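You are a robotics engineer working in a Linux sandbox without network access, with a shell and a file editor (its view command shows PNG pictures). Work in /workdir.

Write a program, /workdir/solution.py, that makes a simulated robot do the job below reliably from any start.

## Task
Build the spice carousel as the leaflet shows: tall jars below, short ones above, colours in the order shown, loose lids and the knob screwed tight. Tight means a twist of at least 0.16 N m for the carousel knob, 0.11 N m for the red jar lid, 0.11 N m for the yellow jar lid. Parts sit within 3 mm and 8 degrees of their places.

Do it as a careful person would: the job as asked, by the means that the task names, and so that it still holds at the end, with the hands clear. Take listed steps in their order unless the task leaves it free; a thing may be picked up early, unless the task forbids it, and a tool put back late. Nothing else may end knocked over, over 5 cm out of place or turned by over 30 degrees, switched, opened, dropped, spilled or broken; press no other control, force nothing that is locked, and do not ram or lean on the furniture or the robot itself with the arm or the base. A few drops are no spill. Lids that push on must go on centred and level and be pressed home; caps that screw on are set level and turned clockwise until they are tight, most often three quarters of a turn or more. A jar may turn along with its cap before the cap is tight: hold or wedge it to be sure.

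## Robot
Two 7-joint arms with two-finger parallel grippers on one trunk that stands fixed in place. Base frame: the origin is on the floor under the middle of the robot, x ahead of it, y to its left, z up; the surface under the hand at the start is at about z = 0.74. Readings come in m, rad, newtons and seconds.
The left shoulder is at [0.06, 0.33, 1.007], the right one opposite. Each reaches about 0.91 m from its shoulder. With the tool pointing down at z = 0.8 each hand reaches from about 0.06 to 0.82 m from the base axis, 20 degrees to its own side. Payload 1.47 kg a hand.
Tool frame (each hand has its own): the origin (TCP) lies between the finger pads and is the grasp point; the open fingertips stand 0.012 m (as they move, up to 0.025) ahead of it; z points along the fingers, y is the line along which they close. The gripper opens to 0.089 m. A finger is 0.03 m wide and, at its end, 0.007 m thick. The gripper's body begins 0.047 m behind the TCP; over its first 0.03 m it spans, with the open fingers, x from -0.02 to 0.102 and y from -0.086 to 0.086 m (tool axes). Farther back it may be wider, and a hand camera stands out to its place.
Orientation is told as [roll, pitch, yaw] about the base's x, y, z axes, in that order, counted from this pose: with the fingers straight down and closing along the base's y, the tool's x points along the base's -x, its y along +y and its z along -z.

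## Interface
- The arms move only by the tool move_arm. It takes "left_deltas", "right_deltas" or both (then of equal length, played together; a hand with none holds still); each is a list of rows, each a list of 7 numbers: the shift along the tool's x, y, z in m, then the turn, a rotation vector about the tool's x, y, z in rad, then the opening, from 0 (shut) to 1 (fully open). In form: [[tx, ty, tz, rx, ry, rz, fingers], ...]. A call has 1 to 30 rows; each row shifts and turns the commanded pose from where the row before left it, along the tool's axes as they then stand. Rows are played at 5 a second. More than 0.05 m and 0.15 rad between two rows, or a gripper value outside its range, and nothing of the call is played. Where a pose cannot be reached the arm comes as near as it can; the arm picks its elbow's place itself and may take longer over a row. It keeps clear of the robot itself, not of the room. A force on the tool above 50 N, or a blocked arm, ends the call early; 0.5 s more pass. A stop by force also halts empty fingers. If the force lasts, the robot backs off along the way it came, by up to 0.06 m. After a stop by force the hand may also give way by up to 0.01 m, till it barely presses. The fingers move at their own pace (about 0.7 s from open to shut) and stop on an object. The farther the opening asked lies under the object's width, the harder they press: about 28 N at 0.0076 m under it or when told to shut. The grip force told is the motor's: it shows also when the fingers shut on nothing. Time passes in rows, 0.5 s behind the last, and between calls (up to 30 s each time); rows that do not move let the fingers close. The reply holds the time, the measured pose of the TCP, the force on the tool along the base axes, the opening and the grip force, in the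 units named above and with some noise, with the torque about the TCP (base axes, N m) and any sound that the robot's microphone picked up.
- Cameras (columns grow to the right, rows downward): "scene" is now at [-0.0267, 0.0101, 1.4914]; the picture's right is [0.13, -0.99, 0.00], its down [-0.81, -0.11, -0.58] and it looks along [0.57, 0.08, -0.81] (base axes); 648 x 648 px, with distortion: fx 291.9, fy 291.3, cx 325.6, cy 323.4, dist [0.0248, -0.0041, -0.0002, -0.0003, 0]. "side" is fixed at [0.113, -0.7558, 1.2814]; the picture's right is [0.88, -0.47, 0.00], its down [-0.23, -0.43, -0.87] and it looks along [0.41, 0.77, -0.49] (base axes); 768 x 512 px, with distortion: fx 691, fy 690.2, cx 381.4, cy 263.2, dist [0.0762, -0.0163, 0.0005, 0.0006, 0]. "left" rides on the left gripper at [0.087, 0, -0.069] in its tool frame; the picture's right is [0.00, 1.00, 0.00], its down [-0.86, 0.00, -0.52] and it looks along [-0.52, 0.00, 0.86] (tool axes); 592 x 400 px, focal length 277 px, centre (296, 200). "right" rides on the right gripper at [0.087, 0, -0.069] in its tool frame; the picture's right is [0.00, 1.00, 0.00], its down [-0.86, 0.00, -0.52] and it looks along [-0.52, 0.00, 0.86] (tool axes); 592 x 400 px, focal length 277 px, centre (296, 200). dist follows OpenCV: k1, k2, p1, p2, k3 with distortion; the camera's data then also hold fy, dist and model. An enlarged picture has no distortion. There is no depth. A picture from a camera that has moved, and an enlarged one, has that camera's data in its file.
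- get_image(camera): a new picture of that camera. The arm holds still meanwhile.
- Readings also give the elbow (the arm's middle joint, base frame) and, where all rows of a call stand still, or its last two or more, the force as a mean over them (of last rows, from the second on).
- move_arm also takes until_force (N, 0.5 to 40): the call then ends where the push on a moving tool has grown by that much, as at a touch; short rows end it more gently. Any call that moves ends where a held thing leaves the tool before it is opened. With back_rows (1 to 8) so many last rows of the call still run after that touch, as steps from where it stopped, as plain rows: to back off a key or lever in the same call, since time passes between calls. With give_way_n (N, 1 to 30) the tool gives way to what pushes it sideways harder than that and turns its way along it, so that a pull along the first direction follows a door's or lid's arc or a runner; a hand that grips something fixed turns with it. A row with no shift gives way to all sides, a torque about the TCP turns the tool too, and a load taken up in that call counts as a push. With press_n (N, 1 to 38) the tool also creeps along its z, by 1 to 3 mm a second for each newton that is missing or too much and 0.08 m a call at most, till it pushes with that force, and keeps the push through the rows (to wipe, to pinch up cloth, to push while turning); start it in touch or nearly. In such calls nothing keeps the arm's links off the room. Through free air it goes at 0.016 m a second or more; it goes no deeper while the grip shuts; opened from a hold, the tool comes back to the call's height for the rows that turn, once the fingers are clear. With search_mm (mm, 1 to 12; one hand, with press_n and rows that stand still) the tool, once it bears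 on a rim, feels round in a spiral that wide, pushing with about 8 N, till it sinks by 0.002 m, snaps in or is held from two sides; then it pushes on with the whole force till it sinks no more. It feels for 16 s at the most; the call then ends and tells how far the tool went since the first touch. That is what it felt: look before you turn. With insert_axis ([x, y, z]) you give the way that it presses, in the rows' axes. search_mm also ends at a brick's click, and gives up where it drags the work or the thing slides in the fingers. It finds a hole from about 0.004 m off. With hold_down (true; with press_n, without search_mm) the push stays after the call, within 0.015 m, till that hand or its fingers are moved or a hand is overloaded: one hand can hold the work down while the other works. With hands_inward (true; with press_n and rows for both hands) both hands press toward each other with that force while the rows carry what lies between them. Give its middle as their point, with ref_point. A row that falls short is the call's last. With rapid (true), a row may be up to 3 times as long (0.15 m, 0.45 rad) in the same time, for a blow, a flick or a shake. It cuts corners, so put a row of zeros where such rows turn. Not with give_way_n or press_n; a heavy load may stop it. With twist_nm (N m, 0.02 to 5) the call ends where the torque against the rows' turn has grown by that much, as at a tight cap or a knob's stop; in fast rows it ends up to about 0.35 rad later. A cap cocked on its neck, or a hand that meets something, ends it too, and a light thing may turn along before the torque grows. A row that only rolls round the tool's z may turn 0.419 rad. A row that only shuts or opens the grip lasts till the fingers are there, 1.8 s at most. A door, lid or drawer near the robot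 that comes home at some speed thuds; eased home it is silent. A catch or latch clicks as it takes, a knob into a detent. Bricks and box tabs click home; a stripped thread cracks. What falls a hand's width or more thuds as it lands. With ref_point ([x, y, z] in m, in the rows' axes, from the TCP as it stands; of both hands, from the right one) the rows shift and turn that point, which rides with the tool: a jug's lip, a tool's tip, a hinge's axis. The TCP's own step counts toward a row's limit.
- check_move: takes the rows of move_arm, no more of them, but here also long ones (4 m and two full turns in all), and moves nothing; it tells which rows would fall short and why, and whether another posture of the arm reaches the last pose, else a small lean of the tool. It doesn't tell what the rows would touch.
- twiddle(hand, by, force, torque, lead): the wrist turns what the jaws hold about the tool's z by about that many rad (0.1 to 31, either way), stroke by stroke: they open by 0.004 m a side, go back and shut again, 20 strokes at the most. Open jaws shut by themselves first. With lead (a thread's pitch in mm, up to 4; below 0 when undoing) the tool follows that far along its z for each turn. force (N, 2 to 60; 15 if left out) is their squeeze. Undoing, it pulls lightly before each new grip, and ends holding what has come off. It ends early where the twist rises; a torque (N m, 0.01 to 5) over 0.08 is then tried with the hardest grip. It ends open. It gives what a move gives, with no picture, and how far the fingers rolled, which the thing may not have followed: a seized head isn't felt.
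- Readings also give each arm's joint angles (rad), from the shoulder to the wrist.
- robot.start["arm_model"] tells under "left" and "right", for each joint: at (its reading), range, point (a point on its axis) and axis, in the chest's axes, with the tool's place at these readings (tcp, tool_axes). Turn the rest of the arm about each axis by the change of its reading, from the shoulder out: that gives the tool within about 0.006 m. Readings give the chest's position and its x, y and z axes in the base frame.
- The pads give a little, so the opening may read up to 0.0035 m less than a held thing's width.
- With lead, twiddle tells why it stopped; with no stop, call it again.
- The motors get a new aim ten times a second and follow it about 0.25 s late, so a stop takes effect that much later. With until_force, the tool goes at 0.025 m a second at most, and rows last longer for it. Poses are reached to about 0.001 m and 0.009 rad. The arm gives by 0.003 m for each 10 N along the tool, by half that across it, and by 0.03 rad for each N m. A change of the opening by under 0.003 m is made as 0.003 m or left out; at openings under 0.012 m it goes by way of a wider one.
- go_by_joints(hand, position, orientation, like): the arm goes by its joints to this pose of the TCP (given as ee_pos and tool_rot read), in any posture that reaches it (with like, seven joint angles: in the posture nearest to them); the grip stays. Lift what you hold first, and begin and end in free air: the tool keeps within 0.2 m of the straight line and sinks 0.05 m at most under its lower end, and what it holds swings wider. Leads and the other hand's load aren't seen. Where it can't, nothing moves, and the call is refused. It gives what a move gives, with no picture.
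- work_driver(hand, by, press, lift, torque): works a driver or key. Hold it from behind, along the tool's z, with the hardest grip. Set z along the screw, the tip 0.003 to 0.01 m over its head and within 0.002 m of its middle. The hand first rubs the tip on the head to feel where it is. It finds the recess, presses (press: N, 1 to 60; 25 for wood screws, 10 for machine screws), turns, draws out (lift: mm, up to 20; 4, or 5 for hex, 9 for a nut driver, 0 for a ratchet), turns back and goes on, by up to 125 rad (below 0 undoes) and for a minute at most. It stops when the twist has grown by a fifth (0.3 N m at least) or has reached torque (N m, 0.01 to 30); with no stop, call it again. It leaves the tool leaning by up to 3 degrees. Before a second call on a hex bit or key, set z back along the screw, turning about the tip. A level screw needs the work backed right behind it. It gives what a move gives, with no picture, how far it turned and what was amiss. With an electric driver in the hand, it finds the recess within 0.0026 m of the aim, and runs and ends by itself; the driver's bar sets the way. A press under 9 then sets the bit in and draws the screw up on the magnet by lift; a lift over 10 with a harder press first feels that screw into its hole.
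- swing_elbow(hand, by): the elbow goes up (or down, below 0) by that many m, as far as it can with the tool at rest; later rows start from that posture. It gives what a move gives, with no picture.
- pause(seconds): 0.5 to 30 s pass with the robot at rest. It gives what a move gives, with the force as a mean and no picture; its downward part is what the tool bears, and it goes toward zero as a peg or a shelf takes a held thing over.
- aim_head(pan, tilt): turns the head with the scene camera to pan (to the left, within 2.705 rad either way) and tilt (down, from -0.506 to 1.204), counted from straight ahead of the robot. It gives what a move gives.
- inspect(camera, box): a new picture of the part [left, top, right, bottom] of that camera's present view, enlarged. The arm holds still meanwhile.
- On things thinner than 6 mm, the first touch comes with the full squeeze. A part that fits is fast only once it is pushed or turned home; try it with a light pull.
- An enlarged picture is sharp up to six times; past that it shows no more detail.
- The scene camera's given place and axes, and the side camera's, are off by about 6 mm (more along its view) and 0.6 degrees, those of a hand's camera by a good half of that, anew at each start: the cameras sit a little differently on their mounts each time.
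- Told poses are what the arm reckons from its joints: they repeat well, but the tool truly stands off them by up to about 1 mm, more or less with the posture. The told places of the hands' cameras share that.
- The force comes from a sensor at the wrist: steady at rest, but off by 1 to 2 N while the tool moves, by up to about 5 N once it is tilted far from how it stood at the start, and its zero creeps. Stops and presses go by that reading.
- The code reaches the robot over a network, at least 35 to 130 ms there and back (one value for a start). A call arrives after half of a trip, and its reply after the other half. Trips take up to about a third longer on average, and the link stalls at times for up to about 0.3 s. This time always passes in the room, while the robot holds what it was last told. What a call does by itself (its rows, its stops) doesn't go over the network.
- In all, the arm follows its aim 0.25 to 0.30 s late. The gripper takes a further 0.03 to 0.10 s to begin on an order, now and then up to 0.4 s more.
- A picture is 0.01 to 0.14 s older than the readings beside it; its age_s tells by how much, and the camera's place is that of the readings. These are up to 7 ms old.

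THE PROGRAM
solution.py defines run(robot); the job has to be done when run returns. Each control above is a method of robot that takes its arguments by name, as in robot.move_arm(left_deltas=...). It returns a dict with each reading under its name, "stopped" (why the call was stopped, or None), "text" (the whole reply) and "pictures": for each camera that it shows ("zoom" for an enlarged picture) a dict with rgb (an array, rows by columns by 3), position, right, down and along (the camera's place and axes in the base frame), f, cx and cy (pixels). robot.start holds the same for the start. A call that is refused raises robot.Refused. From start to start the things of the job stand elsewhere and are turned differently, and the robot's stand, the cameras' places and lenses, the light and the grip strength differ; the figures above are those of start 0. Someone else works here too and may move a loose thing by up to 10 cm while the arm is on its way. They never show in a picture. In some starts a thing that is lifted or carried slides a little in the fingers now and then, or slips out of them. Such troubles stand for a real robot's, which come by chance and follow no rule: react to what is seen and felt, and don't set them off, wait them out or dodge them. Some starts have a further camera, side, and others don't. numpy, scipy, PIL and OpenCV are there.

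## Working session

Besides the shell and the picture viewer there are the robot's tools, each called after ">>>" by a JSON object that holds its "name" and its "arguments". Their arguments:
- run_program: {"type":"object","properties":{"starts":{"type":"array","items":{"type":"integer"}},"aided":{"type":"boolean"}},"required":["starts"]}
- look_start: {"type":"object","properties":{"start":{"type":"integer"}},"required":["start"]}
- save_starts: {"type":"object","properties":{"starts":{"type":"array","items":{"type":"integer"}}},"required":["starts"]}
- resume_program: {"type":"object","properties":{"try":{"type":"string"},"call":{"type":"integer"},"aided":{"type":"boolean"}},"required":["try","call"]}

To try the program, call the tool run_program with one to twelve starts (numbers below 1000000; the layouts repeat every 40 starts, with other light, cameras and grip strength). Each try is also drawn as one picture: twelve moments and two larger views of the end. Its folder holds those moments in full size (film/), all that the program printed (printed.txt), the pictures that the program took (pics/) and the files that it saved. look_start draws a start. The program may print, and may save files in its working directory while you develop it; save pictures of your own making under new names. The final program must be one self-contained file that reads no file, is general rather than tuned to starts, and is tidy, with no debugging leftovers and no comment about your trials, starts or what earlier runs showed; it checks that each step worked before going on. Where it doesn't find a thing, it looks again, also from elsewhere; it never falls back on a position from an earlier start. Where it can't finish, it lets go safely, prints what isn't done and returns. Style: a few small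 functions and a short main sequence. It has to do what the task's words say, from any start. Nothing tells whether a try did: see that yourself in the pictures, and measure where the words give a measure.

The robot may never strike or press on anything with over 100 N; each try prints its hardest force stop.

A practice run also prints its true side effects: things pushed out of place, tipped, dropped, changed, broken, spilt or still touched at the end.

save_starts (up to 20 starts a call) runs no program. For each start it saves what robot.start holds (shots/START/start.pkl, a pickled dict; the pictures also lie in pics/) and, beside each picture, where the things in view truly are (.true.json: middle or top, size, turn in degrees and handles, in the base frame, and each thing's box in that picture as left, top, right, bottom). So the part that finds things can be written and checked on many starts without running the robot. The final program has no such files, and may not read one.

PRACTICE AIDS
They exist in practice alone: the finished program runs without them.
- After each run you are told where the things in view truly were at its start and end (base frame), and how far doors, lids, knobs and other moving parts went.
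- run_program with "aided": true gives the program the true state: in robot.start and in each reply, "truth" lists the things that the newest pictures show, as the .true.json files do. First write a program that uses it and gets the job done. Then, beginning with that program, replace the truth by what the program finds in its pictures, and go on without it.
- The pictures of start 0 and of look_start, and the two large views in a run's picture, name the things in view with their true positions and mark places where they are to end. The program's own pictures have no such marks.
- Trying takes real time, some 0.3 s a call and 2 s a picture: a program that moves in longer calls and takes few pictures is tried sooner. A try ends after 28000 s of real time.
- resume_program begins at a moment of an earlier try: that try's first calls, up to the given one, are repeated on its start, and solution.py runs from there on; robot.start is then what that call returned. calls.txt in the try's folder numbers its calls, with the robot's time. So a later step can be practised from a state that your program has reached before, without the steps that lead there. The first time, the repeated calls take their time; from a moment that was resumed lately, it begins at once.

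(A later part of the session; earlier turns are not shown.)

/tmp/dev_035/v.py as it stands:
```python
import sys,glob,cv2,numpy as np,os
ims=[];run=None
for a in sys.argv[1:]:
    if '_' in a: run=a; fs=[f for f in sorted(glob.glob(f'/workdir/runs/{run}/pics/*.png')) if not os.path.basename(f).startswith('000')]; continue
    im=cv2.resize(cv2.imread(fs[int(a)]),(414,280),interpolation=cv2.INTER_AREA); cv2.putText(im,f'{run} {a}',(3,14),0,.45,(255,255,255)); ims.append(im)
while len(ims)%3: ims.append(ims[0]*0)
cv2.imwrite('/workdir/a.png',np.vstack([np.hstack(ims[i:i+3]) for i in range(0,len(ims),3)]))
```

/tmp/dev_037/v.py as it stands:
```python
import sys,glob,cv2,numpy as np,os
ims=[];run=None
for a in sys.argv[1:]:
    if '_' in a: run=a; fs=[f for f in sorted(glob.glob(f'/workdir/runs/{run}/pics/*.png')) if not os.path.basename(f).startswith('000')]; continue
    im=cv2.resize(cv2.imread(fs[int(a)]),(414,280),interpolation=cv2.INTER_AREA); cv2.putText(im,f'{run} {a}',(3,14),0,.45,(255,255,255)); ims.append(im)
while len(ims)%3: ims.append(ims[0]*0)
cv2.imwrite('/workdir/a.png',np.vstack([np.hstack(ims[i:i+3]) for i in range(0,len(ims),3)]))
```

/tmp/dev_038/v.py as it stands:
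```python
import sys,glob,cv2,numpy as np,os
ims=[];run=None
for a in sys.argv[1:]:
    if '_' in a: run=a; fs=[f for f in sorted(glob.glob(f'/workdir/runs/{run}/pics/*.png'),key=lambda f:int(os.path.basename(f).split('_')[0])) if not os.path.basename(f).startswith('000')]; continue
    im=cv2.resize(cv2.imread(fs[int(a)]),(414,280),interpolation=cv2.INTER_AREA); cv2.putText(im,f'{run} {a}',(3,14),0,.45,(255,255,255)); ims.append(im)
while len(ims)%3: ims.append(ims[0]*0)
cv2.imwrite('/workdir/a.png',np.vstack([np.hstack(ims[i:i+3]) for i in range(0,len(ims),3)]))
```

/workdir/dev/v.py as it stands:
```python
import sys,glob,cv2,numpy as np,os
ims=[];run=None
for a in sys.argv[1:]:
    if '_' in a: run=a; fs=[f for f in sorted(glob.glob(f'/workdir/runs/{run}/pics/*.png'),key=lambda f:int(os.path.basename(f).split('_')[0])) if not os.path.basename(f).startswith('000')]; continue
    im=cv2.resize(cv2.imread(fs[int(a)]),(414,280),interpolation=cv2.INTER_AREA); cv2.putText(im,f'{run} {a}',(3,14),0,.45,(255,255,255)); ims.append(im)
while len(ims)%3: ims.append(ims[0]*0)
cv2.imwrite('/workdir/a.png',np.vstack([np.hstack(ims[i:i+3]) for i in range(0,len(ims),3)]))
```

```bash
cd /workdir; grep -n "== 7" -A60 runs/039_start16/log.txt | cut -c1-170 | head -75; echo; grep -n "resurvey" runs/039_start29/log.txt | head -3; grep -m1 -B12 -A40 "resurvey" runs/039_start29/log.txt | cut -c1-170
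```

```text
61:== 7 tall jars call 262 clock 405.9 real 434
62-[262/51] costs white 1.18
63-[262/51] take white tall jar [0.5745 0.1611 0.788 ] left hold 4 head 0.79 -4.54 cost 0.05 0.73
64-[267/52]    strayed? red open short jar 0.55 0.52
65-[267/52]    strayed? green short jar 0.36 0.65
66-[267/52]    strayed? blue short jar 0.17 0.67
67-[267/52] resurvey
68-[293/64]    refit wood tray 0.93 [0.3 1.3] 0.1 [ 0.6353 -0.0512  0.772 ] [-0.007  0.002] 0.951
69-[304/66]    refit wood tray 0.89 [-0.1 -0.2] 0.6 [ 0.6352 -0.0515  0.772 ] [-0.007  0.001] 0.953
70-[304/66] Replan
71-[304/66] costs white 1.24
72-[304/66] take white tall jar [0.5742 0.1611 0.788 ] left hold 4 head 0.79 -4.54 cost 0.05 0.74
73-[310/67]    strayed? yellow lid 0.5 0.44
74-[310/67]    strayed? red lid 0.27 0.38
75-[310/67] resurvey
76-[336/79]    refit wood tray 0.89 [ 0. -0.] 0.1 [ 0.6352 -0.0515  0.772 ] [-0.007  0.001] 0.953
77-[347/81]    refit wood tray 0.87 [ 0.1 -0.2] 0.9 [ 0.6353 -0.0517  0.772 ] [-0.008  0.001] 0.953
78-[347/81] Replan
79-[347/81] costs white 1.24
80-[347/81] take white tall jar [0.5744 0.1611 0.788 ] left hold 4 head 0.79 -4.55 cost 0.05 0.75
81-[353/82]    strayed? red lid 0.29 0.38
82-[353/82] resurvey
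83-[379/94]    refit wood tray 0.92 [-0.   0.4] 0.1 [ 0.6353 -0.0512  0.772 ] [-0.007  0.002] 0.951
84-[390/96]    refit wood tray 0.88 [-0.4 -0.4] 0.5 [ 0.6349 -0.0516  0.772 ] [-0.007  0.004] 0.951
85-[390/96] Replan
86-[390/96] costs white 1.24
87-[390/96] take white tall jar [0.5743 0.1611 0.788 ] left hold 4 head 0.79 -4.55 cost 0.05 0.74
88-[396/97]    strayed? red lid 0.25 0.38
89-[396/97] resurvey
90-[422/109]    refit wood tray 0.91 [0.4 0.4] -0.6 [ 0.6353 -0.0512  0.772 ] [-0.007  0.003] 0.951
91-[433/111]    refit wood tray 0.87 [-0.2 -0.5] 0.6 [ 0.6351 -0.0517  0.772 ] [-0.006  0.003] 0.952
92-[433/111] Replan
93-[433/111] costs white 1.24
94-[433/111] take white tall jar [0.5745 0.1611 0.788 ] left hold 4 head 0.79 -4.55 cost 0.05 0.74
95-[439/112]    strayed? yellow lid 0.5 0.44
96-[439/112]    strayed? red lid 0.26 0.38
97-[439/112] resurvey
98-[465/124]    refit wood tray 0.91 [-0.   0.1] 0.0 [ 0.6351 -0.0517  0.772 ] [-0.006  0.004] 0.952
99-[476/126]    refit wood tray 0.88 [ 0.3 -0.1] 0.8 [ 0.6354 -0.0518  0.772 ] [-0.008  0.002] 0.952
100-[476/126] Replan
101-[476/126] costs white 1.24
102-[476/126] take white tall jar [0.5743 0.161  0.788 ] left hold 4 head 0.79 -4.55 cost 0.05 0.74
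103-[482/127]    strayed? red lid 0.25 0.38
104-[482/127] resurvey
105-[508/139]    refit wood tray 0.91 [-0.2  0.5] 0.1 [ 0.6352 -0.0513  0.772 ] [-0.007  0.001] 0.952
106-[519/141]    refit wood tray 0.82 [-0.1 -0.2] 1.1 [ 0.6351 -0.0515  0.772 ] [-0.008 -0.001] 0.952
107-[519/141]    shows? black tall jar 0.75 black
108-[519/141] Replan
109-[519/141] costs white 1.24
110-[519/141] take white tall jar [0.5742 0.1611 0.788 ] left hold 4 head 0.79 -4.55 cost 0.05 0.75
111-[525/142]    strayed? red lid 0.2 0.38
112-[525/142] resurvey
113-[551/154]    refit wood tray 0.93 [0.2 0.3] 0.0 [ 0.6353 -0.0512  0.772 ] [-0.008  0.001] 0.95
114-[562/156]    refit wood tray 0.89 [-0.1 -0.6] 0.7 [ 0.6351 -0.0518  0.772 ] [-0.008  0.002] 0.952
115-[562/156] Replan
116-[562/156] costs white 1.24
117-[562/156] take white tall jar [0.5744 0.161  0.788 ] left hold 4 head 0.79 -4.55 cost 0.05 0.75
118-[568/157]    strayed? yellow lid 0.53 0.44
119-[568/157]    strayed? red lid 0.25 0.38
120-[568/157] resurvey
121-[594/169]    refit wood tray 0.86 [0.2 0.5] -0.1 [ 0.6354 -0.0513  0.772 ] [-0.009  0.002] 0.953

17:[95/22] resurvey
84:[350/64] resurvey
92:[393/79] resurvey
[53/16]    lowered False [-0.1338  0.0427 -0.9992] [-0.3  0.3 -0.3]
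[57/17]    refit white ring 1.03 [ 0.5 -0. ] -0.1 [ 0.6941 -0.0039  0.764 ] [0.004 0.003] -0.654
== 1 lower tray call 57 clock 103.4 real 252
[63/18]    refit wood foot 1.0 [-0.3 -0.1] -0.0 [ 0.6933 -0.0039  0.746 ] [-0.  0.] -0.0
[63/18] take wood tray [0.7853 0.2197 0.761 ] left hold 0 head 0.07 -0.26 cost 0.0 0.46
[81/20]    in hand 1.1 [ 0.4  0.2 -0.5] 0.0248
[86/20]    lowered False [ 0.2327 -0.6054 -0.1007] [-0.9  0.9  1.1]
[90/21]    refit wood tray 1.1 [ 0.6 -0.4] -0.9 [ 0.6939 -0.0043  0.772 ] [-0.007  0.008] 0.379
== 2 tall jars call 90 clock 151.2 real 278
[90/21] costs green inf blue 0.17 white 0.20 yellow 0.27 red 0.35 black 0.17
[90/21] take black tall jar [0.4745 0.1006 0.788 ] left hold 0 head -0.52 -0.67 cost 0.0 0.0
[95/22]    confirm black tall jar 0.1 [ 0.902  -1.0398  0.0003] 0.0 white
[95/22] resurvey
[121/34]    refit wood tray 1.07 [ 0.3 -0.4] -0.2 [ 0.6936 -0.0043  0.772 ] [0.001 0.001] -0.669
[121/34]    confirm wood knob 0.94 [-4.3 -4.  -0.3] 1.447 wood
[121/34]    confirm black tall jar 0.12 [ 3.2 -0.7  0. ] 0.0 white
[121/34] Replan
[121/34] costs green inf blue 0.17 white 0.19 yellow 0.27 red 0.28 black 0.18
[121/34] take blue tall jar [0.5272 0.3635 0.788 ] left hold 0 head 0.0 -0.41 cost 0.0 0.0
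[138/36]    in hand 1.12 [-0.2  0.  -0.4] 0.0428
[138/36]    refit wood tray 1.08 [0.6 0.2] -0.9 [ 0.6942 -0.0041  0.772 ] [-0.006  0.005] -0.668
[143/36]    lowered False [ 0.3181 -0.5506 -0.7474] [0.4 0.3 0. ]
[147/37]    refit wood tray 1.06 [ 0.1 -0.4] -0.1 [ 0.6943 -0.0045  0.772 ] [-0.036  0.03 ] -0.655
[147/37]    refit blue tall jar 1.07 [0.2 0.3] 0.0 [0.6484 0.0313 0.7743] [-0.037  0.034] -0.655
== 3 tall jars call 147 clock 245.2 real 361
[147/37] costs green inf white 0.25 yellow 0.31 red 0.48 black 0.33
[147/37] take white tall jar [0.4415 0.2622 0.788 ] left hold 1 head 0.0 -0.13 cost 0.0 0.06
[161/39]    in hand 1.1 [0.  0.1 0. ] 0.0425
[161/39]    refit wood tray 0.64 [0.  0.6] 0.4 [ 0.6943 -0.0039  0.772 ] [-0.037  0.039] -0.656
[166/39]    lowered False [ 0.113  -0.5418 -1.0316] [-0.3  0.1  0.3]
[170/40]    refit wood tray 0.93 [-0.   0.3] 0.1 [ 0.6943 -0.0037  0.772 ] [-0.036  0.002] -0.635
[170/40]    refit white tall jar 1.15 [-0.2 -0.4] 0.1 [ 0.6875 -0.0617  0.7769] [-0.042 -0.004] -0.635
== 4 tall jars call 170 clock 279.8 real 395
[170/40] costs green inf yellow 0.33 red inf black 0.28
[170/40] take black tall jar [0.4835 0.0426 0.788 ] right hold 0 head 0.79 0.41 cost 0.0 0.03
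[187/42]    in hand 1.11 [ 0.1  0.  -0.1] 0.0419
[187/42]    refit wood tray 1.06 [-0.  -0.1] -0.1 [ 0.6943 -0.0038  0.772 ] [-0.037 -0.008] -0.643
[192/42]    lowered False [-0.1324  0.2363 -0.0567] [ 0.  -0.3 -0.3]
[196/43]    refit wood tray 1.05 [0.  0.2] -0.0 [ 0.6943 -0.0035  0.772 ] [-0.045 -0.012] -0.662
[196/43]    refit black tall jar 1.07 [2.1 1. ] 0.7 [ 0.6425 -0.0244  0.7743] [-0.068 -0.035] -0.663
== 5 tall jars call 196 clock 318.7 real 424
[196/43] costs green inf yellow 0.44 red inf
[196/43] take yellow open tall jar [0.5681 0.2081 0.787 ] left hold 1 head -0.52 -1.45 cost 0.0 0.14
[214/45]    in hand 1.19 [ 0.2 -0.1 -0.5] 0.0419
[214/45]    refit wood tray 1.04 [ 0.1 -0.4] 0.2 [ 0.6944 -0.0039  0.772 ] [-0.046 -0.015] -0.661
[219/45]    lowered False [-0.3166 -0.6969 -0.8181] [-0.6 -0.1 -0.3]
[223/46]    refit wood tray 0.96 [-0.1  0. ] -0.8 [ 0.6943 -0.0039  0.772 ] [-0.016 -0.002] -0.656
[223/46]    refit yellow open tall jar 1.14 [0.3 1.1] 0.2 [0.7481 0.0194 0.7779] [-0.017 -0.025] -0.655
== 6 tall jars call 223 clock 355.1 real 446
[223/46] costs green inf red inf
[223/46] turn 0.695 by yellow open tall jar left 3
[225/46]    swung left [ 0.4 -0.  -0.2  2.2  0.9  0.7 -1.6] [ 0.1  0.   0.   2.2  0.   0.4 -0.8] [-1.  0.  0.]
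[228/47]    refit wood tray 0.97 [-0.3  0. ] -0.2 [ 0.694  -0.0038  0.772 ] [-0.012 -0.005] -0.66
```

```bash
cd /workdir; cat dev/p1.py
```

```text
"""Builds the spice carousel. Lengths are in metres, angles in radians, places in the base frame."""
from collections import Counter, namedtuple
from copy import copy
from itertools import islice, product

import cv2
import numpy as np
from scipy.spatial.distance import cdist
from scipy.spatial.transform import Rotation

UP = np.array([0.0, 0.0, 1.0])
MAT = 0.746
CELL = 0.0025
TABLE = (0.30, 1.00, -0.62, 0.74)
POCKET_CIRCLE = 0.058
COLOURS = ("red", "yellow", "green", "blue", "black", "white")      # anticlockwise from above
HUES = {"red": 0.0, "wood": 0.8, "yellow": 1.55, "green": 2.4, "blue": -2.05}


def rot(vector):
    return Rotation.from_rotvec(vector).as_matrix()


def unit(v):
    return v / np.maximum(np.linalg.norm(v, axis=-1, keepdims=True), 1e-12)


def wrap(angle, period=2 * np.pi):
    return (angle + period / 2) % period - period / 2


def level(angle):
    """The level unit vector of an azimuth."""
    return np.stack([np.cos(angle), np.sin(angle), np.zeros_like(angle)], -1)


def bearing(v):
    return np.arctan2(v[1], v[0])


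def swing_from(a, b):
    """The shortest turn that takes direction a to direction b, as a rotation vector."""
    axis = np.cross(a, b)
    return unit(axis) * np.arctan2(np.linalg.norm(axis), a @ b)


# ---------------------------------------------------------------- models of the parts and the hand

class Shape:
    """A turned part, in mm as (radius, height): its profile, the circles on it that show, and its coloured ones."""

    def __init__(self, profile, rims, paint, pockets=()):
        self.r, self.z = np.array(profile, float).T / 1000
        self.height = self.z[-1]
        rims = [(0, *c) for c in rims] + [(POCKET_CIRCLE * level(k * np.pi / 3), *c) for c in pockets for k in range(6)]
        self.rims, self.tangents = np.hstack([self.circle(c, r / 1000, z / 1000) for c, r, z in rims])
        self.paint = np.vstack([self.circle(0, r / 1000, z / 1000)[0] for r, z in paint])
        self.walls = np.array([(np.interp(z, self.z[i:i + 2], self.r[i:i + 2]), z, dr / dz)
                               for i, (dr, dz) in enumerate(zip(np.diff(self.r), np.diff(self.z))) if abs(dr) < 2 * dz
                               for z in np.arange(self.z[i] + 0.0015, self.z[i + 1] - 0.001, 0.003)])
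        steps = np.r_[0, np.cumsum(np.hypot(np.diff(self.r), np.diff(self.z)))]
        along = np.unique(np.r_[steps, np.arange(0, steps[-1], 0.009)])
        skin = [*zip(np.interp(along, steps, self.r), np.interp(along, steps, self.z)), (self.r[-1] / 2, self.height)]
        self.skin = np.vstack([self.circle(0, r, z)[0][::2] for r, z in skin] + [self.rims[::3]])

    @staticmethod
    def circle(centre, r, z):
        a = np.linspace(0, 2 * np.pi, 12 + int(r * 900), endpoint=False)
        return np.array([centre + r * level(a) + z * UP, level(a + np.pi / 2)])

    def outline(self, eye):
        """Points and tangents of the rims, and of the silhouette as seen from eye."""
        r, z, slope = self.walls.T
        cosine = (r + slope * (eye[2] - z)) / max(np.hypot(*eye[:2]), 1e-6)
        r, z, slope, cosine = (np.tile(v[abs(cosine) < 1], 2)[:, None] for v in (r, z, slope, cosine))
        out = level(bearing(eye) + np.arccos(cosine[:, 0]) * np.repeat([1, -1], len(r) // 2))
        return np.vstack([self.rims, r * out + z * UP]), np.vstack([self.tangents, unit(slope * out + UP)])


def jar_shape(height, label, lidded):
    rims = [(21, z) for z in (0.5, *label)]
    band = [(21.2, z) for z in np.linspace(label[0] + 2, label[1] - 2, 4)]
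    if lidded:
        return Shape([(21, 0), (21, height - 12), (21.5, height - 12), (21.5, height + 2)],
                     rims + [(21.5, height - 11.5), (21.5, height + 1.6)], band + [(12, height + 2.2), (21.7, height - 5)])
    return Shape([(21, 0), (21, height - 14), (18, height - 12), (18, height)],
                 rims + [(21, height - 14), (18, height - 12), (18, height), (15.8, height)], band)


SHAPES = {
    "foot": Shape([(75, 0), (75, 12), (20, 18), (4, 18), (4, 169), (3.1, 171)], [(75, 0), (75, 12), (3.5, 171)], [(50, 16)]),
    "tray": Shape([(85, 0), (85, 5), (12.5, 5), (12.5, 30)], [(85, 0), (85, 5), (12.5, 30), (4.2, 30)], [(25, 5.2)],
                  pockets=[(22.3, 14), (25.5, 14)]),
    "ring": Shape([(20, 0), (20, 8)], [(20, 8), (20, 0), (4.2, 7.5)], [(10, 8.2), (15, 8.2)]),
    "sleeve": Shape([(11.2, 0), (11.2, 70)], [(11.2, 70), (11.2, 0), (4.3, 69), (4.3, 1)], [(11.4, 35), (8, 70.2)]),
    "knob": Shape([(12, 0), (12, 15), (8.5, 36), (16.5, 41), (16.5, 54), (11, 60)],
                  [(12, 0), (16.5, 41), (16.5, 54), (11, 60)], [(12.2, 8), (16.7, 47), (6, 60.2)]),
    "lid": Shape([(21.5, 0), (21.5, 14)], [(21.5, 0), (21.5, 13.6)], [(8, 14.2), (15, 14.2), (21.7, 7)]),
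    "tall": jar_shape(82, (16.5, 52.5), True), "open tall": jar_shape(82, (16.5, 52.5), False),
    "short": jar_shape(52, (11, 34), True), "open short": jar_shape(52, (11, 34), False),
}


class Thing:
    """A part with its pose: p is the middle of its underside, the third column of R its axis."""

    def __init__(self, kind, colour=None, p=None, R=np.eye(3)):
        self.kind, self.colour, self.p, self.R = kind, colour, p, R
        self.riders, self.turned = [], 0.0

    def __str__(self):
        return f"{self.colour} {self.kind}" + " jar" * self.is_jar

    @property
    def is_jar(self):
        return self.kind.endswith(("tall", "short"))

    @property
    def shape(self):
        return SHAPES[self.kind]

    def at(self, height):
        return self.p + height * self.R[:, 2]

    @property
    def middle(self):
        return self.at(self.shape.height / 2)

    @property
    def skin(self):
        return self.p + self.shape.skin @ self.R.T

    @property
    def tilt(self):
        return np.arccos(np.clip(self.R[2, 2], -1, 1))

    @property
    def is_down(self):
        return self.skin[:, 2].min() < MAT + 0.015

    def moved(self, p, R=np.eye(3)):
        return Thing(self.kind, self.colour, np.array(p, float), R)

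    def place(self, p, R):
        """Gives the part a new pose; what rides on it goes along."""
        for rider in self.riders:
            rider.place(p + R @ self.R.T @ (rider.p - self.p), R @ self.R.T @ rider.R)
        self.p, self.R = p, R

    def holds(self, points, margin=0.0):
        """Which points lie in the part, grown by margin."""
        q, s = (points - self.p) @ self.R, self.shape
        return np.hypot(q[..., 0], q[..., 1]) < np.interp(q[..., 2], s.z, s.r, -1, -1) + margin

    def in_sight(self, points, eye, others=()):
        """Which of these points on the part are not hidden from eye by the part itself or by others."""
        rays = points[:, None] + unit(eye - points)[:, None] * np.r_[0.001, 0.003:0.15:0.005][:, None]
        hidden = self.holds(rays, -0.0003).any(1)
        for other in others:
            gap = np.linalg.norm(rays[:, ::4] - other.middle, axis=2).min(initial=1)
            if other is not self and gap < other.shape.r.max() + other.shape.height / 2 + 0.01:
                hidden |= other.holds(rays[:, 1:], 0.0015).any(1)
        return ~hidden

    def outline(self, eye, others=()):
        points, tangents = self.shape.outline((eye - self.p) @ self.R)
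        points, tangents = self.p + points @ self.R.T, tangents @ self.R.T
        seen = self.in_sight(points, eye, others)
        pieces = [(points[seen], tangents[seen])] + [jar.outline(eye, others) for jar in self.riders]
        return tuple(np.vstack(piece) for piece in zip(*pieces))


def tip_reach(gap):
    """How far the fingertips stand ahead of the TCP at this opening."""
    return np.sqrt(0.0547 ** 2 - (gap / 2 - 0.0094) ** 2) - 0.030


def hand_boxes(gap):
    """The +y half of the hand as boxes (x0, x1, y0, y1, z0, z1) in the tool frame, fingers first."""
    h, t = gap / 2, tip_reach(gap)
    return np.array([
        [-0.015, 0.015, h, h + 0.007, t - 0.038, t], [-0.009, 0.009, h, h + 0.013, t - 0.038, t - 0.008],
        [-0.014, 0.014, h - 0.002, h + 0.019, -0.047, t - 0.038], [-0.007, 0.007, h, h + 0.033, -0.047, -0.028],
        [-0.007, 0.007, 0, 0.055 + 0.35 * gap, -0.07, -0.038], [-0.025, 0.029, 0, 0.051, -0.085, -0.047],
        [-0.037, 0.037, 0, 0.052, -0.22, -0.085], [-0.056, 0, 0, 0.017, -0.119, -0.082],
        [0.075, 0.112, 0, 0.013, -0.096, -0.062], [0.035, 0.08, 0, 0.007, -0.125, -0.086],
        [-0.06, 0.06, 0, 0.06, -0.3, -0.2]])


def box_corners(boxes):
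    """The corners of the boxes and of their mirror images."""
    corners = np.stack([boxes[:, [i, j, k]] for i in (0, 1) for j in (2, 3) for k in (4, 5)], 1)
    return np.vstack([corners, corners * [1, -1, 1]])


# ---------------------------------------------------------------- seeing

CAMERA_AT = np.array([0.0867, 0.0, -0.0688])
CAMERA_AXES = rot([0, -0.5435, 0]) @ rot([0, 0, np.pi / 2])


class Camera:
    """What is learnt about a hand camera: the error of its mount and the colour in which it shows the mat."""

    def __init__(self):
        self.mount = np.zeros(6)
        self.mat = np.ones(3)


class View:
    """One picture of a hand camera."""

    def __init__(self, picture, camera, tool_p, tool_R, gap):
        self.camera, self.tool_p, self.tool_R, self.gap = camera, tool_p, tool_R, gap
        self.f, self.centre = picture["f"], np.array([picture["cx"], picture["cy"]]) - 0.5
        self.image = cv2.GaussianBlur(np.float32(picture["rgb"]), (0, 0), 0.7) + 5
        self.update()

    def update(self):
        """Places the camera by what is known of its mount, and masks the fingers."""
        self.p = self.tool_p + self.tool_R @ (CAMERA_AT + CAMERA_AXES @ self.camera.mount[:3])
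        self.R = self.tool_R @ CAMERA_AXES @ rot(self.camera.mount[3:])
        self.clear = np.pad(np.ones(np.array(self.image.shape[:2]) - 6, np.float32), 3)
        for corners in box_corners(hand_boxes(self.gap)[:6] + [-0.001, 0.001] * 3):
            pixels = self.project(self.tool_p + corners @ self.tool_R.T)
            cv2.fillConvexPoly(self.clear, cv2.convexHull(np.int32(pixels)), 0)

    def project(self, points):
        q = (points - self.p) @ self.R
        return self.centre + self.f * q[..., :2] / np.maximum(q[..., 2:], 0.005)

    def sample(self, image, pixels):
        return cv2.remap(image, np.float32(pixels), None, cv2.INTER_LINEAR)

    def shows(self, points):
        return self.sample(self.clear, self.project(points)[None])[0] > 0.99 if len(points) else np.zeros(0, bool)

    def flat(self, image, corner, size, z):
        """The image as laid on the level plane z: a grid of size (nx, ny) that starts at corner."""
        K = np.array([[self.f, 0, self.centre[0]], [0, self.f, self.centre[1]], [0, 0, 1]])
        H = K @ self.R.T @ np.column_stack([[0, CELL, 0], [CELL, 0, 0], np.r_[corner, z] - self.p])
        return cv2.warpPerspective(image, H, size[::-1], flags=cv2.INTER_LINEAR | cv2.WARP_INVERSE_MAP)

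    def edges(self, thing, others, span):
        """Looks up to span across the thing's outline for edges: points, normals, edge pixels, weights."""
        points, tangents = thing.outline(self.p, others)
        shown = self.shows(points)
        if shown.sum() < 8:
            return None
        points, u = points[shown], self.project(points[shown])
        normals = unit(self.project(points + 1e-4 * tangents[shown]) - u)[:, ::-1] * [1, -1]
        span = max(span * self.f / np.linalg.norm(thing.middle - self.p), 1.5)
        offsets = np.arange(-np.ceil(span) - 1, np.ceil(span) + 1.1, 0.5)
        lines = u[:, None] + offsets[:, None] * normals[:, None]
        along = normals[:, None, ::-1] * [1, -1]
        colours = sum(self.sample(self.image, lines + k * along) for k in (-1, 0, 1)) / 3
        slope = np.linalg.norm(colours[:, 2:] - colours[:, :-2], axis=2)
        a, b, c, offsets = slope[:, :-2], slope[:, 1:-1], slope[:, 2:], offsets[2:-2]
        peaks = np.where((b >= a) & (b > c) & (self.sample(self.clear, lines[:, 2:-2]) > 0.99), b, 0)
        best = np.arange(len(u)), np.argmax(np.sqrt(peaks) * np.exp(-0.7 * (offsets / span) ** 2), 1)
        shift = offsets[best[1]] + 0.25 * (a - c)[best] / np.minimum((a - 2 * b + c)[best], -1e-6)
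        contrast = peaks[best] / (colours[:, 2:-2][best].mean(1) + 15)
        return points, normals, u + np.clip(shift, -span, span)[:, None] * normals, np.minimum(contrast / 0.12, 1) ** 2


STANDING = np.array([0.02, 0.02, 1e-5, 1e-5, 1e-5, 1e-5])          # how freely a fit may shift and turn a part
FREE = np.array([0.01, 0.01, 0.01, 0.2, 0.2, 1e-5])
MOUNT = np.array([0.004, 0.004, 0.004, 0.01, 0.01, 0.01])


def fit(things, views, freedom, others=(), spans=(0.005, 0.003, 0.0015, 0.001), cameras=()):
    """Moves the things, and the mounts of the cameras given, till their outlines lie on the views' edges.

    Returns for each thing the share of its visible outline that is borne out."""
    sigma = np.concatenate([freedom + (t.kind == "tray") * np.r_[0, 0, 0, 0, 0, 0.3] for t in things]
                           + [MOUNT] * len(cameras))
    total = np.concatenate([np.zeros(6 * len(things))] + [c.mount for c in cameras])
    for span in spans:
        found = [(i, v, (e[0] - t.p) @ t.R, *e[1:]) for i, t in enumerate(things) for v in views
                 if (e := v.edges(t, others, span))]
        for _ in range(3):
            A, b = np.diag(sigma ** -2.0), -total / sigma ** 2
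            hits, counts = np.zeros(len(things)), np.full(len(things), 10.0)
            for i, view, local, normals, pixels, weights in found:
                t, R = things[i], view.R
                q = (t.p + local @ t.R.T - view.p) @ R
                error = ((view.centre + view.f * q[:, :2] / q[:, 2:] - pixels) * normals).sum(1)
                g = view.f / q[:, 2:] * np.c_[normals, -(normals * q[:, :2]).sum(1) / q[:, 2]]
                J, index = np.c_[g @ R.T, np.cross(local, g @ R.T @ t.R)], np.arange(6) + 6 * i
                if view.camera in cameras:
                    J = np.c_[J, -g, np.cross(g, q)]
                    index = np.r_[index, np.arange(6) + 6 * (len(things) + cameras.index(view.camera))]
                pixel = q[:, 2] / view.f
                w = weights / (1 + (error / np.maximum(span / 3 / pixel, 0.4)) ** 2)
                A[np.ix_(index, index)] += J.T @ (J * w[:, None])
                b[index] -= J.T @ (w * error)
                hits[i] += np.sqrt(weights) @ (abs(error) < np.maximum(0.0007 / pixel, 0.8))
                counts[i] += len(error)
            step = np.linalg.solve(A, b)
            total += step
            for t, d in zip(things, step.reshape(-1, 6)):
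                t.place(t.p + d[:3], t.R @ rot(d[3:]))
            for camera, mount in zip(cameras, total.reshape(-1, 6)[len(things):]):
                camera.mount = mount.copy()
            for view in views if cameras else ():
                view.update()
    return hits / counts


def tint_of(thing, views, others=()):
    """The thing's coloured faces against the mat, in logarithms: red over green, green over blue, brightness."""
    paint, samples = thing.shape.paint, [np.zeros((1, 3))]
    normals = np.where(paint[:, 2:] > thing.shape.height, UP, unit(paint * [1, 1, 0])) @ thing.R.T
    points = thing.p + paint @ thing.R.T
    for view in views:
        seen = points[view.shows(points) & ((unit(view.p - points) * normals).sum(1) > 0.4)]
        seen = seen[thing.in_sight(seen, view.p, others)]
        if len(seen):
            samples.append(np.log(view.sample(view.image, view.project(seen)[None])[0] / view.camera.mat))
    return np.median(np.vstack(samples) @ [[1, 0, 1 / 3], [-1, 1, 1 / 3], [0, -1, 1 / 3]], 0)


def colour_of(thing, views, others=()):
    x, y, brightness = tint_of(thing, views, others)
    if x == y == brightness == 0:
        return None
    if thing.kind == "knob" and np.hypot(x, y) < 0.6 and brightness < -0.3:
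        return "wood"
    if np.hypot(x, y) < 0.23:
        return "white" if brightness > -0.15 else "black"
    return min(HUES, key=lambda name: abs(wrap(HUES[name] - np.arctan2(y, x))))


class EdgeStack:
    """The edges on which the views agree, in level slices over a part of the table."""

    STEP = 0.004

    def __init__(self, views):
        self.views, self.corner, self.slices = views, np.array(TABLE[::2]), {}
        self.size = tuple(int(n) for n in (np.array(TABLE[1::2]) - self.corner) / CELL)

    def slice(self, k):
        """Strength and doubled direction of the edges at height k * STEP, as complex numbers."""
        if k not in self.slices:
            total, seen = np.zeros((*self.size, 2), np.float32), np.zeros(self.size, np.float32)
            for view in self.views:
                image, clear = (view.flat(i, self.corner, self.size, k * self.STEP) for i in (view.image, view.clear))
                gx, gy = (cv2.Sobel(cv2.log(image + 15), -1, *d, scale=0.125) for d in ((0, 1), (1, 0)))
                xx, yy, xy = (cv2.transform(v, np.ones((1, 3))) for v in (gx * gx, gy * gy, gx * gy))
                clear = cv2.erode(clear, None)
                total += np.dstack([xx - yy, 2 * xy]) * (clear / (xx + yy + 0.05 ** 2))[..., None]
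                seen += clear
            total = cv2.GaussianBlur(total / (seen[..., None] + 0.5), (0, 0), 0.6)
            self.slices[k] = np.pad(total, ((48, 48), (48, 48), (0, 0)))
        return self.slices[k]

    def match(self, thing):
        """How well the thing, as it is turned and as high as it is, fits with its middle over each cell."""
        points, tangents = thing.outline(thing.middle + 0.4 * UP)
        cells = np.rint((points - thing.middle)[:, :2] / CELL).astype(int) + 48
        sides = 2 * (abs(tangents @ thing.R[:, 2]) > 0.7) + ((points - thing.middle) @ thing.R[:, 1] > 0)
        total = np.zeros((4, *self.size, 2), np.float32)
        for (i, j), z, (x, y, _), side in zip(cells, points[:, 2], tangents, sides):
            part = self.slice(round(z / self.STEP))[i:i + self.size[0], j:j + self.size[1]]
            total[side] += cv2.multiply(part, (y * y - x * x, -2 * x * y, 0, 0))
        return np.mean([np.sqrt(np.maximum(total[k, ..., 0] + total[k, ..., 1], 0) / np.sum(sides == k)) for k in set(sides)], 0) ** 2

    def guesses(self, poses, count):
        """The best places for a thing that may be posed in any of these ways, best first."""
        scores = np.array([self.match(t) for t in poses])
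        best = scores.max(0)
        cells = np.argwhere(best >= cv2.dilate(best, np.ones((7, 7))))
        for i, j in cells[np.argsort(-best[tuple(cells.T)])[:count]]:
            t = poses[scores[:, i, j].argmax()]
            t = t.moved(t.p + np.r_[self.corner + CELL * np.array([i, j]) - t.middle[:2], 0], t.R)
            t.score = best[i, j]  #D
            yield t


def resting(thing, tilt, yaw, ground=MAT):
    """The thing, tilted towards yaw, with its lowest point on the ground."""
    R = rot(yaw * UP) @ rot([0, tilt, 0])
    return thing.moved((ground - (thing.shape.skin @ R[2]).min()) * UP, R)


def postures(kind, toppled):
    if toppled:
        return [resting(Thing(kind), tilt, yaw, MAT - 0.002) for yaw in np.arange(24) * np.pi / 12
                for tilt in ((1.47,) if kind == "knob" else (1.57, 1.0, 0.3))]
    return [resting(Thing(kind), 0, yaw) for yaw in np.arange(8 if kind == "tray" else 1) * np.pi / 24]


def overlap(a, b):
    return any(t.holds(o.middle + 0.8 * (o.skin - o.middle)).any() for t, o in ((a, b), (b, a)))


def settle(thing, views, others, spans=(0.007, 0.004, 0.002, 0.001)):
    """Fits a loose thing, standing on the mat unless it plainly doesn't. Returns how well it is borne out."""
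    free = thing.moved(thing.p, thing.R)
    share = fit([free], views, FREE, others, spans)[0]
    if free.tilt < 0.3 and free.is_down:
        thing.p, thing.R = np.r_[free.at(free.shape.height)[:2], MAT], rot(bearing(free.R[:, 0]) * UP)
        standing = fit([thing], views, STANDING, others, spans[-3:])[0]
        if standing > share - 0.06 or free.tilt < 0.05 and abs(free.p[2] - MAT) < 0.004:
            return standing
    thing.p, thing.R = free.p, free.R
    return share


def variants(guess):
    """Other poses whose outline could be mistaken for this one's."""
    if guess.tilt < 0.5:
        top = guess.at(guess.shape.height)
        for other in (resting(guess, 0.22, k * np.pi / 3, MAT - 0.006) for k in range(6) if guess.is_jar):
            yield other.moved(other.p + (top - other.at(other.shape.height)) * [1, 1, 0], other.R)
        return
    yaw = bearing(guess.R[:, 2])
    for turn, tilt, shift in product((0, np.pi), {guess.tilt, 1.0}, (-0.008, 0.008)):
        other = resting(guess, tilt, yaw + turn, MAT - 0.004)
        yield other.moved(other.p + (guess.middle - other.middle) * [1, 1, 0] + shift * level(yaw), other.R)


def locate(guess, views, others, good):
    """The best fit near a guess, with its share. A share under good has similar poses tried too."""
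    first = guess.moved(guess.p, guess.R)
    fits = [(settle(first, views, others), first)]
    if guess.is_down and (fits[0][0] < good or first.tilt > 0.05):
        fits += [(settle(v, views, others), v) for v in variants(guess if guess.tilt > 0.5 else first)]
    return max(fits, key=lambda f: f[0] + 0.04 * (f[1].tilt < 0.01))


def search(wanted, views, known, typical, leaflet=None):
    """Gives the wanted things their places, standing or toppled. Returns those that weren't found."""
    stack, wanted, known = EdgeStack(views), list(wanted), list(known)

    def taken(guess):
        behind = leaflet is not None and guess.middle[0] > leaflet[0, 0] and guess.middle[1] < leaflet[:, 1].max()
        return behind or any(overlap(guess, t) for t in known)

    for kinds, ways in ((set(SHAPES) - {"knob"}, [False]), (SHAPES, [False, True])):
        found = []
        for kind, toppled in product({t.kind for t in wanted} & set(kinds), ways):
            colours = [t.colour for t in wanted if t.kind == kind]
            guesses = (g for g in stack.guesses(postures(kind, toppled), 300)
                       if not taken(g) and colour_of(g, views, known) in colours)
            for guess in islice(guesses, len(colours) + 1 + 4 * toppled):
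                found.append(locate(guess, views, known, 0.9 * typical))
        for share, guess in sorted(found, key=lambda f: -f[0]):
            colour = colour_of(guess, views, known)
            match = [t for t in wanted if (t.kind, t.colour) == (guess.kind, colour)]
            if match and share > typical * (0.72 if len(ways) == 1 else 0.62) and not taken(guess):
                match[0].p, match[0].R = guess.p, guess.R
                match[0].share = share  #D
                wanted.remove(match[0])
                known.append(match[0])
    return wanted


def calibrate(views, cameras):
    """Learns the cameras' mounts and the mat's colour from the plainest things in view."""
    for spans in ((0.012, 0.008, 0.005, 0.003), (0.006, 0.004, 0.002, 0.001)):
        stack = EdgeStack(views)
        things = [t for kind, count in (("foot", 1), ("tray", 2), ("tall", 3), ("short", 4), ("ring", 1))
                  for t in stack.guesses(postures(kind, False), count)]
        shares = fit(things, views, STANDING, things, spans, cameras)
    grid = np.mgrid[-0.2:0.1:0.01, -0.3:0.35:0.01, 0:1].reshape(3, -1).T + things[0].p
    for camera in cameras:
        camera.mat = np.median(np.vstack([v.sample(v.image, v.project(grid)[None])[0][v.shows(grid)]
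                                          for v in views if v.camera is camera]), 0)
    return np.median(shares)


def leaflet_points(views, foot):
    """The face of the leaflet, whose lower edge is the strongest straight one behind the foot and to its right."""
    stack = EdgeStack(views)
    i, j = ((foot.p[:2] + [0.1, -0.36] - stack.corner) / CELL).astype(int) + 48
    edge = stack.slice(round(MAT / stack.STEP))[i:i + 24, j:j + 130, 0].mean(1)
    y, z = np.mgrid[-0.48:0.04:0.015, 0:0.28:0.015].reshape(2, -1)
    return foot.p + np.c_[0.095 + CELL * np.argmax(edge > 0.6 * edge.max()) + 0.2 * z, y, z]
```

```bash
cd /workdir; sed -n 76,112p runs/039_start29/log.txt | cut -c1-170; echo ...; grep -c strayed runs/039_start29/log.txt; grep -B4 "resurvey" runs/039_start29/log.txt | tail -14 | cut -c1-170; python3 dev/v.py 039_start16 52 67 82 97
```

```text
[337/62]    refit wood tray 0.96 [0.5 0.6] -0.3 [ 0.6932 -0.0037  0.772 ] [-0.007 -0.008] 0.732
[341/62]    lowered False [-0.4295  0.3651 -0.324 ] [-1.1  0.5  2.1]
[345/63]    refit wood tray 0.98 [-0.  -0.3] -0.8 [ 0.6932 -0.004   0.772 ] [-0.014 -0.001] 0.735
[345/63]    refit green tall jar 1.04 [2.3 1.1] 0.4 [0.6402 0.015  0.7763] [-0.04  -0.007] 0.735
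== 7 tall jars call 345 clock 521.5 real 534
[345/63] costs red 1.32
[345/63] take red open tall jar [0.6065 0.1347 0.787 ] left hold 4 head 0.79 -3.72 cost 0.05 0.82
[350/64]    strayed? yellow lid 0.29 0.34
[350/64] resurvey
[376/76]    refit wood tray 0.97 [-0.1 -0. ] -0.3 [ 0.693 -0.004  0.772] [-0.009  0.001] 0.73
[387/78]    refit wood tray 0.95 [0.2 0. ] -0.1 [ 0.6933 -0.004   0.772 ] [-0.011  0.002] 0.727
[387/78]    confirm blue short jar 0.81 [0.6 1.8 2.5] 0.074 blue
[387/78] Replan
[387/78] costs red 1.36
[387/78] take red open tall jar [0.6067 0.1348 0.787 ] left hold 4 head 0.79 -3.72 cost 0.05 0.81
[393/79]    strayed? yellow lid 0.25 0.34
[393/79] resurvey
[419/91]    refit wood tray 0.98 [ 0.1 -0.3] -0.3 [ 0.6933 -0.0042  0.772 ] [-0.011  0.003] 0.729
[430/93]    refit wood tray 0.94 [-0.1  0.3] 0.1 [ 0.6933 -0.004   0.772 ] [-0.011  0.003] 0.728
[430/93]    confirm blue short jar 0.77 [ 0.4 -9.7 -8.3] 0.12 blue
[430/93] Replan
[430/93] costs red 1.35
[430/93] take red open tall jar [0.6067 0.1347 0.787 ] left hold 4 head 0.79 -3.72 cost 0.05 0.81
[436/94]    strayed? yellow lid 0.25 0.34
[436/94] resurvey
[462/106]    refit wood tray 0.98 [0.1 0.1] -0.0 [ 0.6934 -0.0039  0.772 ] [-0.012 -0.001] 0.73
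[473/108]    refit wood tray 0.95 [-0.2 -0. ] -0.1 [ 0.6932 -0.004   0.772 ] [-0.011  0.003] 0.729
[473/108]    confirm blue short jar 1.05 [-0.5  8.2  6.2] 0.263 blue
[473/108] Replan
[473/108] costs red 1.35
[473/108] take red open tall jar [0.6066 0.1348 0.787 ] left hold 4 head 0.79 -3.72 cost 0.05 0.81
[479/109]    strayed? yellow lid 0.27 0.34
[479/109] resurvey
[505/121]    refit wood tray 0.94 [ 0.2 -0.2] -0.1 [ 0.6933 -0.0042  0.772 ] [-0.009  0.003] 0.729
[516/123]    refit wood tray 0.93 [-0.2  0.3] 0.1 [ 0.6932 -0.0039  0.772 ] [-0.01   0.002] 0.729
[516/123] Replan
[516/123] costs red 1.35
...
19
[1082/319]    strayed? yellow lid 0.25 0.34
[1082/319] resurvey
--
== 15 short jars call 1454 clock 2278.0 real 1532
[1454/362] costs green 0.24 red 0.19 black 0.17 yellow 0.21 white 0.19 blue 0.30
[1454/362] take black short jar [ 0.4651 -0.2084  0.773 ] right hold 0 head 0.26 0.65 cost 0.0 0.01
Trouble: the right arm was stopped: stopped in row 2 (right hand): the held thing left the tool; the commanded pose is now the measured one
[1473/363] resurvey
--
== 27 last check of the colours call 2186 clock 3354.8 real 2311
[2191/426]    refit wood tray 0.83 [0.6 0.4] -0.8 [ 0.6948 -0.0037  0.772 ] [-0.01   0.008] -3.102
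[2191/426]    refit wood tray 0.98 [ 0.6 -0.3] 0.2 [ 0.6946 -0.0043  0.872 ] [0.012 0.002] -3.111
[2191/426] offset 0.009
DONE troubles 1 resurveys 20
```

View /workdir/a.png

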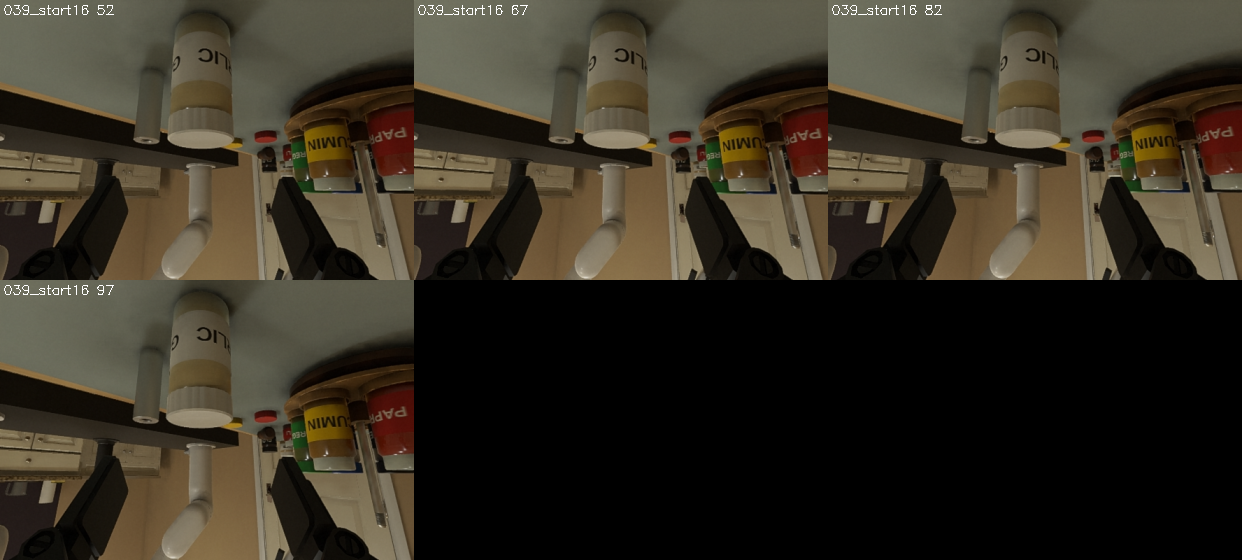

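```bash
cd /workdir; for s in 13 14 4; do echo "#### $s"; grep -B7 -A6 "^Trouble" runs/039_start$s/log.txt | cut -c1-190; done
```

```text
#### 13
[155/29]    refit wood tray 1.05 [-0.1  0.1] 0.3 [ 0.7721 -0.043   0.772 ] [-0.039 -0.006] -0.789
[160/29]    lowered False [-0.1139 -0.3097  0.0726] [0.7 0.2 3.2]
[164/30]    refit wood tray 0.99 [0.2 0.3] -0.2 [ 0.7722 -0.0427  0.772 ] [-0.039 -0.006] -0.787
[164/30]    refit black tall jar 1.12 [-0.3 -0.4] 0.5 [ 0.7157 -0.0581  0.7747] [-0.039 -0.009] -0.787
== 5 tall jars call 164 clock 249.8 real 345
[164/30] costs green inf red inf yellow 1.30
[164/30] take yellow open tall jar [0.6435 0.0793 0.787 ] left hold 3 head -0.79 -1.05 cost 0.01 0.96
Trouble: the left hand closed to 0.0000 m, not on something 0.0420 m wide
[178/31] resurvey
[202/43]    refit wood tray 0.92 [ 0.2 -0.2] 0.9 [ 0.7725 -0.0428  0.772 ] [-0.046 -0.009] -0.784
[213/45]    refit wood tray 0.92 [0.1 0.6] 1.0 [ 0.7726 -0.0423  0.772 ] [-0.043 -0.008] -0.787
[213/45]    confirm wood knob 1.03 [-5.7 -1.2 -0.2] 1.42 wood
[213/45]    confirm yellow open tall jar 0.13 [-0.1  5.8  0. ] 0.0 white
[213/45] costs green inf red inf yellow 1.36
#### 14
[154/29]    refit wood tray 0.73 [-0.2  0.7] 0.7 [0.8023 0.0993 0.772 ] [-0.033  0.03 ] -0.65
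[158/29]    lowered False [ 0.2125 -0.3875 -0.9496] [-1.1  0.   0.7]
[162/30]    refit wood tray 1.06 [0.4 0.1] 0.1 [0.8027 0.0995 0.772 ] [-0.031 -0.006] -0.629
[162/30]    refit white tall jar 1.14 [-1.  -0.5] 0.1 [0.7955 0.0413 0.7765] [-0.032 -0.004] -0.629
== 4 tall jars call 162 clock 247.3 real 293
[162/30] costs green 1.17 yellow 0.83 red inf black 0.26
[162/30] take black tall jar [0.5715 0.0074 0.788 ] left hold 0 head -0.26 0.42 cost 0.0 0.04
Trouble: the hand met something on its way down to the black tall jar
[177/31] resurvey
[201/43]    refit wood tray 0.94 [ 0.2 -0.4] 1.1 [0.8029 0.0991 0.772 ] [-0.026 -0.008] -0.636
[212/45]    refit wood tray 1.04 [-0.5  0.5] 0.4 [0.8024 0.0996 0.772 ] [-0.032 -0.013] -0.635
[212/45]    confirm black tall jar 0.2 [-1.8 -7.4  0. ] 0.0 black
[212/45] costs green 1.72 yellow 0.90 red inf black 0.24
[212/45] take black tall jar [ 0.5696 -0.0443  0.788 ] right hold 1 head 0.52 0.41 cost 0.0 0.0
#### 4
[159/30] costs blue 1.40 black 0.47 white 1.67
[159/30] take black tall jar [0.6209 0.1836 0.788 ] right hold 1 head 1.05 0.91 cost 0.0 0.12
[178/32]    in hand 1.11 [ 0.4 -0.   0.1] 0.0428
[178/32]    refit wood tray 1.09 [-0.1  2.2] 0.9 [ 0.7457 -0.032   0.772 ] [-0.032  0.06 ] 1.174
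[183/32]    lowered False [-0.3  0.2 -1.8] [ 0.8 -0.4 -0.1]
[187/33]    refit wood tray 1.1 [-0.4  0.2] 0.8 [ 0.7452 -0.0318  0.772 ] [-0.008  0.014] 1.171
[187/33]    refit black tall jar 1.11 [ 4.9 -2.6] -0.2 [ 0.785  -0.0806  0.7779] [-0.049  0.034] 1.171
Trouble: the black tall jar doesn't sit in its place
[192/33] resurvey
[216/45]    refit wood tray 0.89 [-0.  -1.6] -0.5 [ 0.7452 -0.0335  0.772 ] [-0.006  0.012] 1.173
[227/47]    refit wood tray 0.9 [0.4 0.1] 0.6 [ 0.7456 -0.0333  0.772 ] [-0.01   0.007] 1.169
[227/47] costs blue 1.39 black -1.00 white 1.85
== 6 tall jars call 227 clock 344.1 real 381
[227/47] costs blue 1.39 white 1.85
--
[692/92]    refit wood tray 1.08 [0.4 0.1] 0.3 [ 0.7458 -0.0332  0.872 ] [-0.032  0.047] -1.691
[697/92]    lowered False [ 0.3595  0.0288 -1.2566] [ 0.7 -0.4 -0.5]
[701/93]    refit wood tray 1.2 [-0.7 -0.3] -0.0 [ 0.7451 -0.0334  0.872 ] [-0.008  0.013] -1.689
[701/93]    refit yellow short jar 1.16 [ 0.9 -0.3] 0.6 [ 0.7924 -0.0683  0.8778] [-0.008  0.012] -1.689
== 17 short jars call 701 clock 1017.5 real 858
[701/93] costs green 0.36 white 0.22 blue 0.27 red 0.40
[701/93] take white short jar [ 0.5972 -0.2523  0.773 ] right hold 0 head 0.26 0.41 cost 0.0 0.03
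Trouble: the right hand closed to 0.0000 m, not on something 0.0420 m wide
[718/94] resurvey
[742/106]    refit wood tray 1.01 [-0.  -0.5] -0.6 [ 0.7451 -0.0339  0.872 ] [0.001 0.004] -1.686
[753/108]    refit wood tray 1.04 [-0.   0.4] 0.1 [ 0.745  -0.0335  0.872 ] [ 0.008 -0.001] -1.686
[753/108]    confirm wood knob 0.51 [-2.4  0.8 -1.4] 1.471 wood
[753/108]    confirm white short jar 0.06 [-3.8 -0.1 -0. ] 0.0 white
[753/108] costs green 0.45 white 0.17 blue 0.25 red 0.37
```

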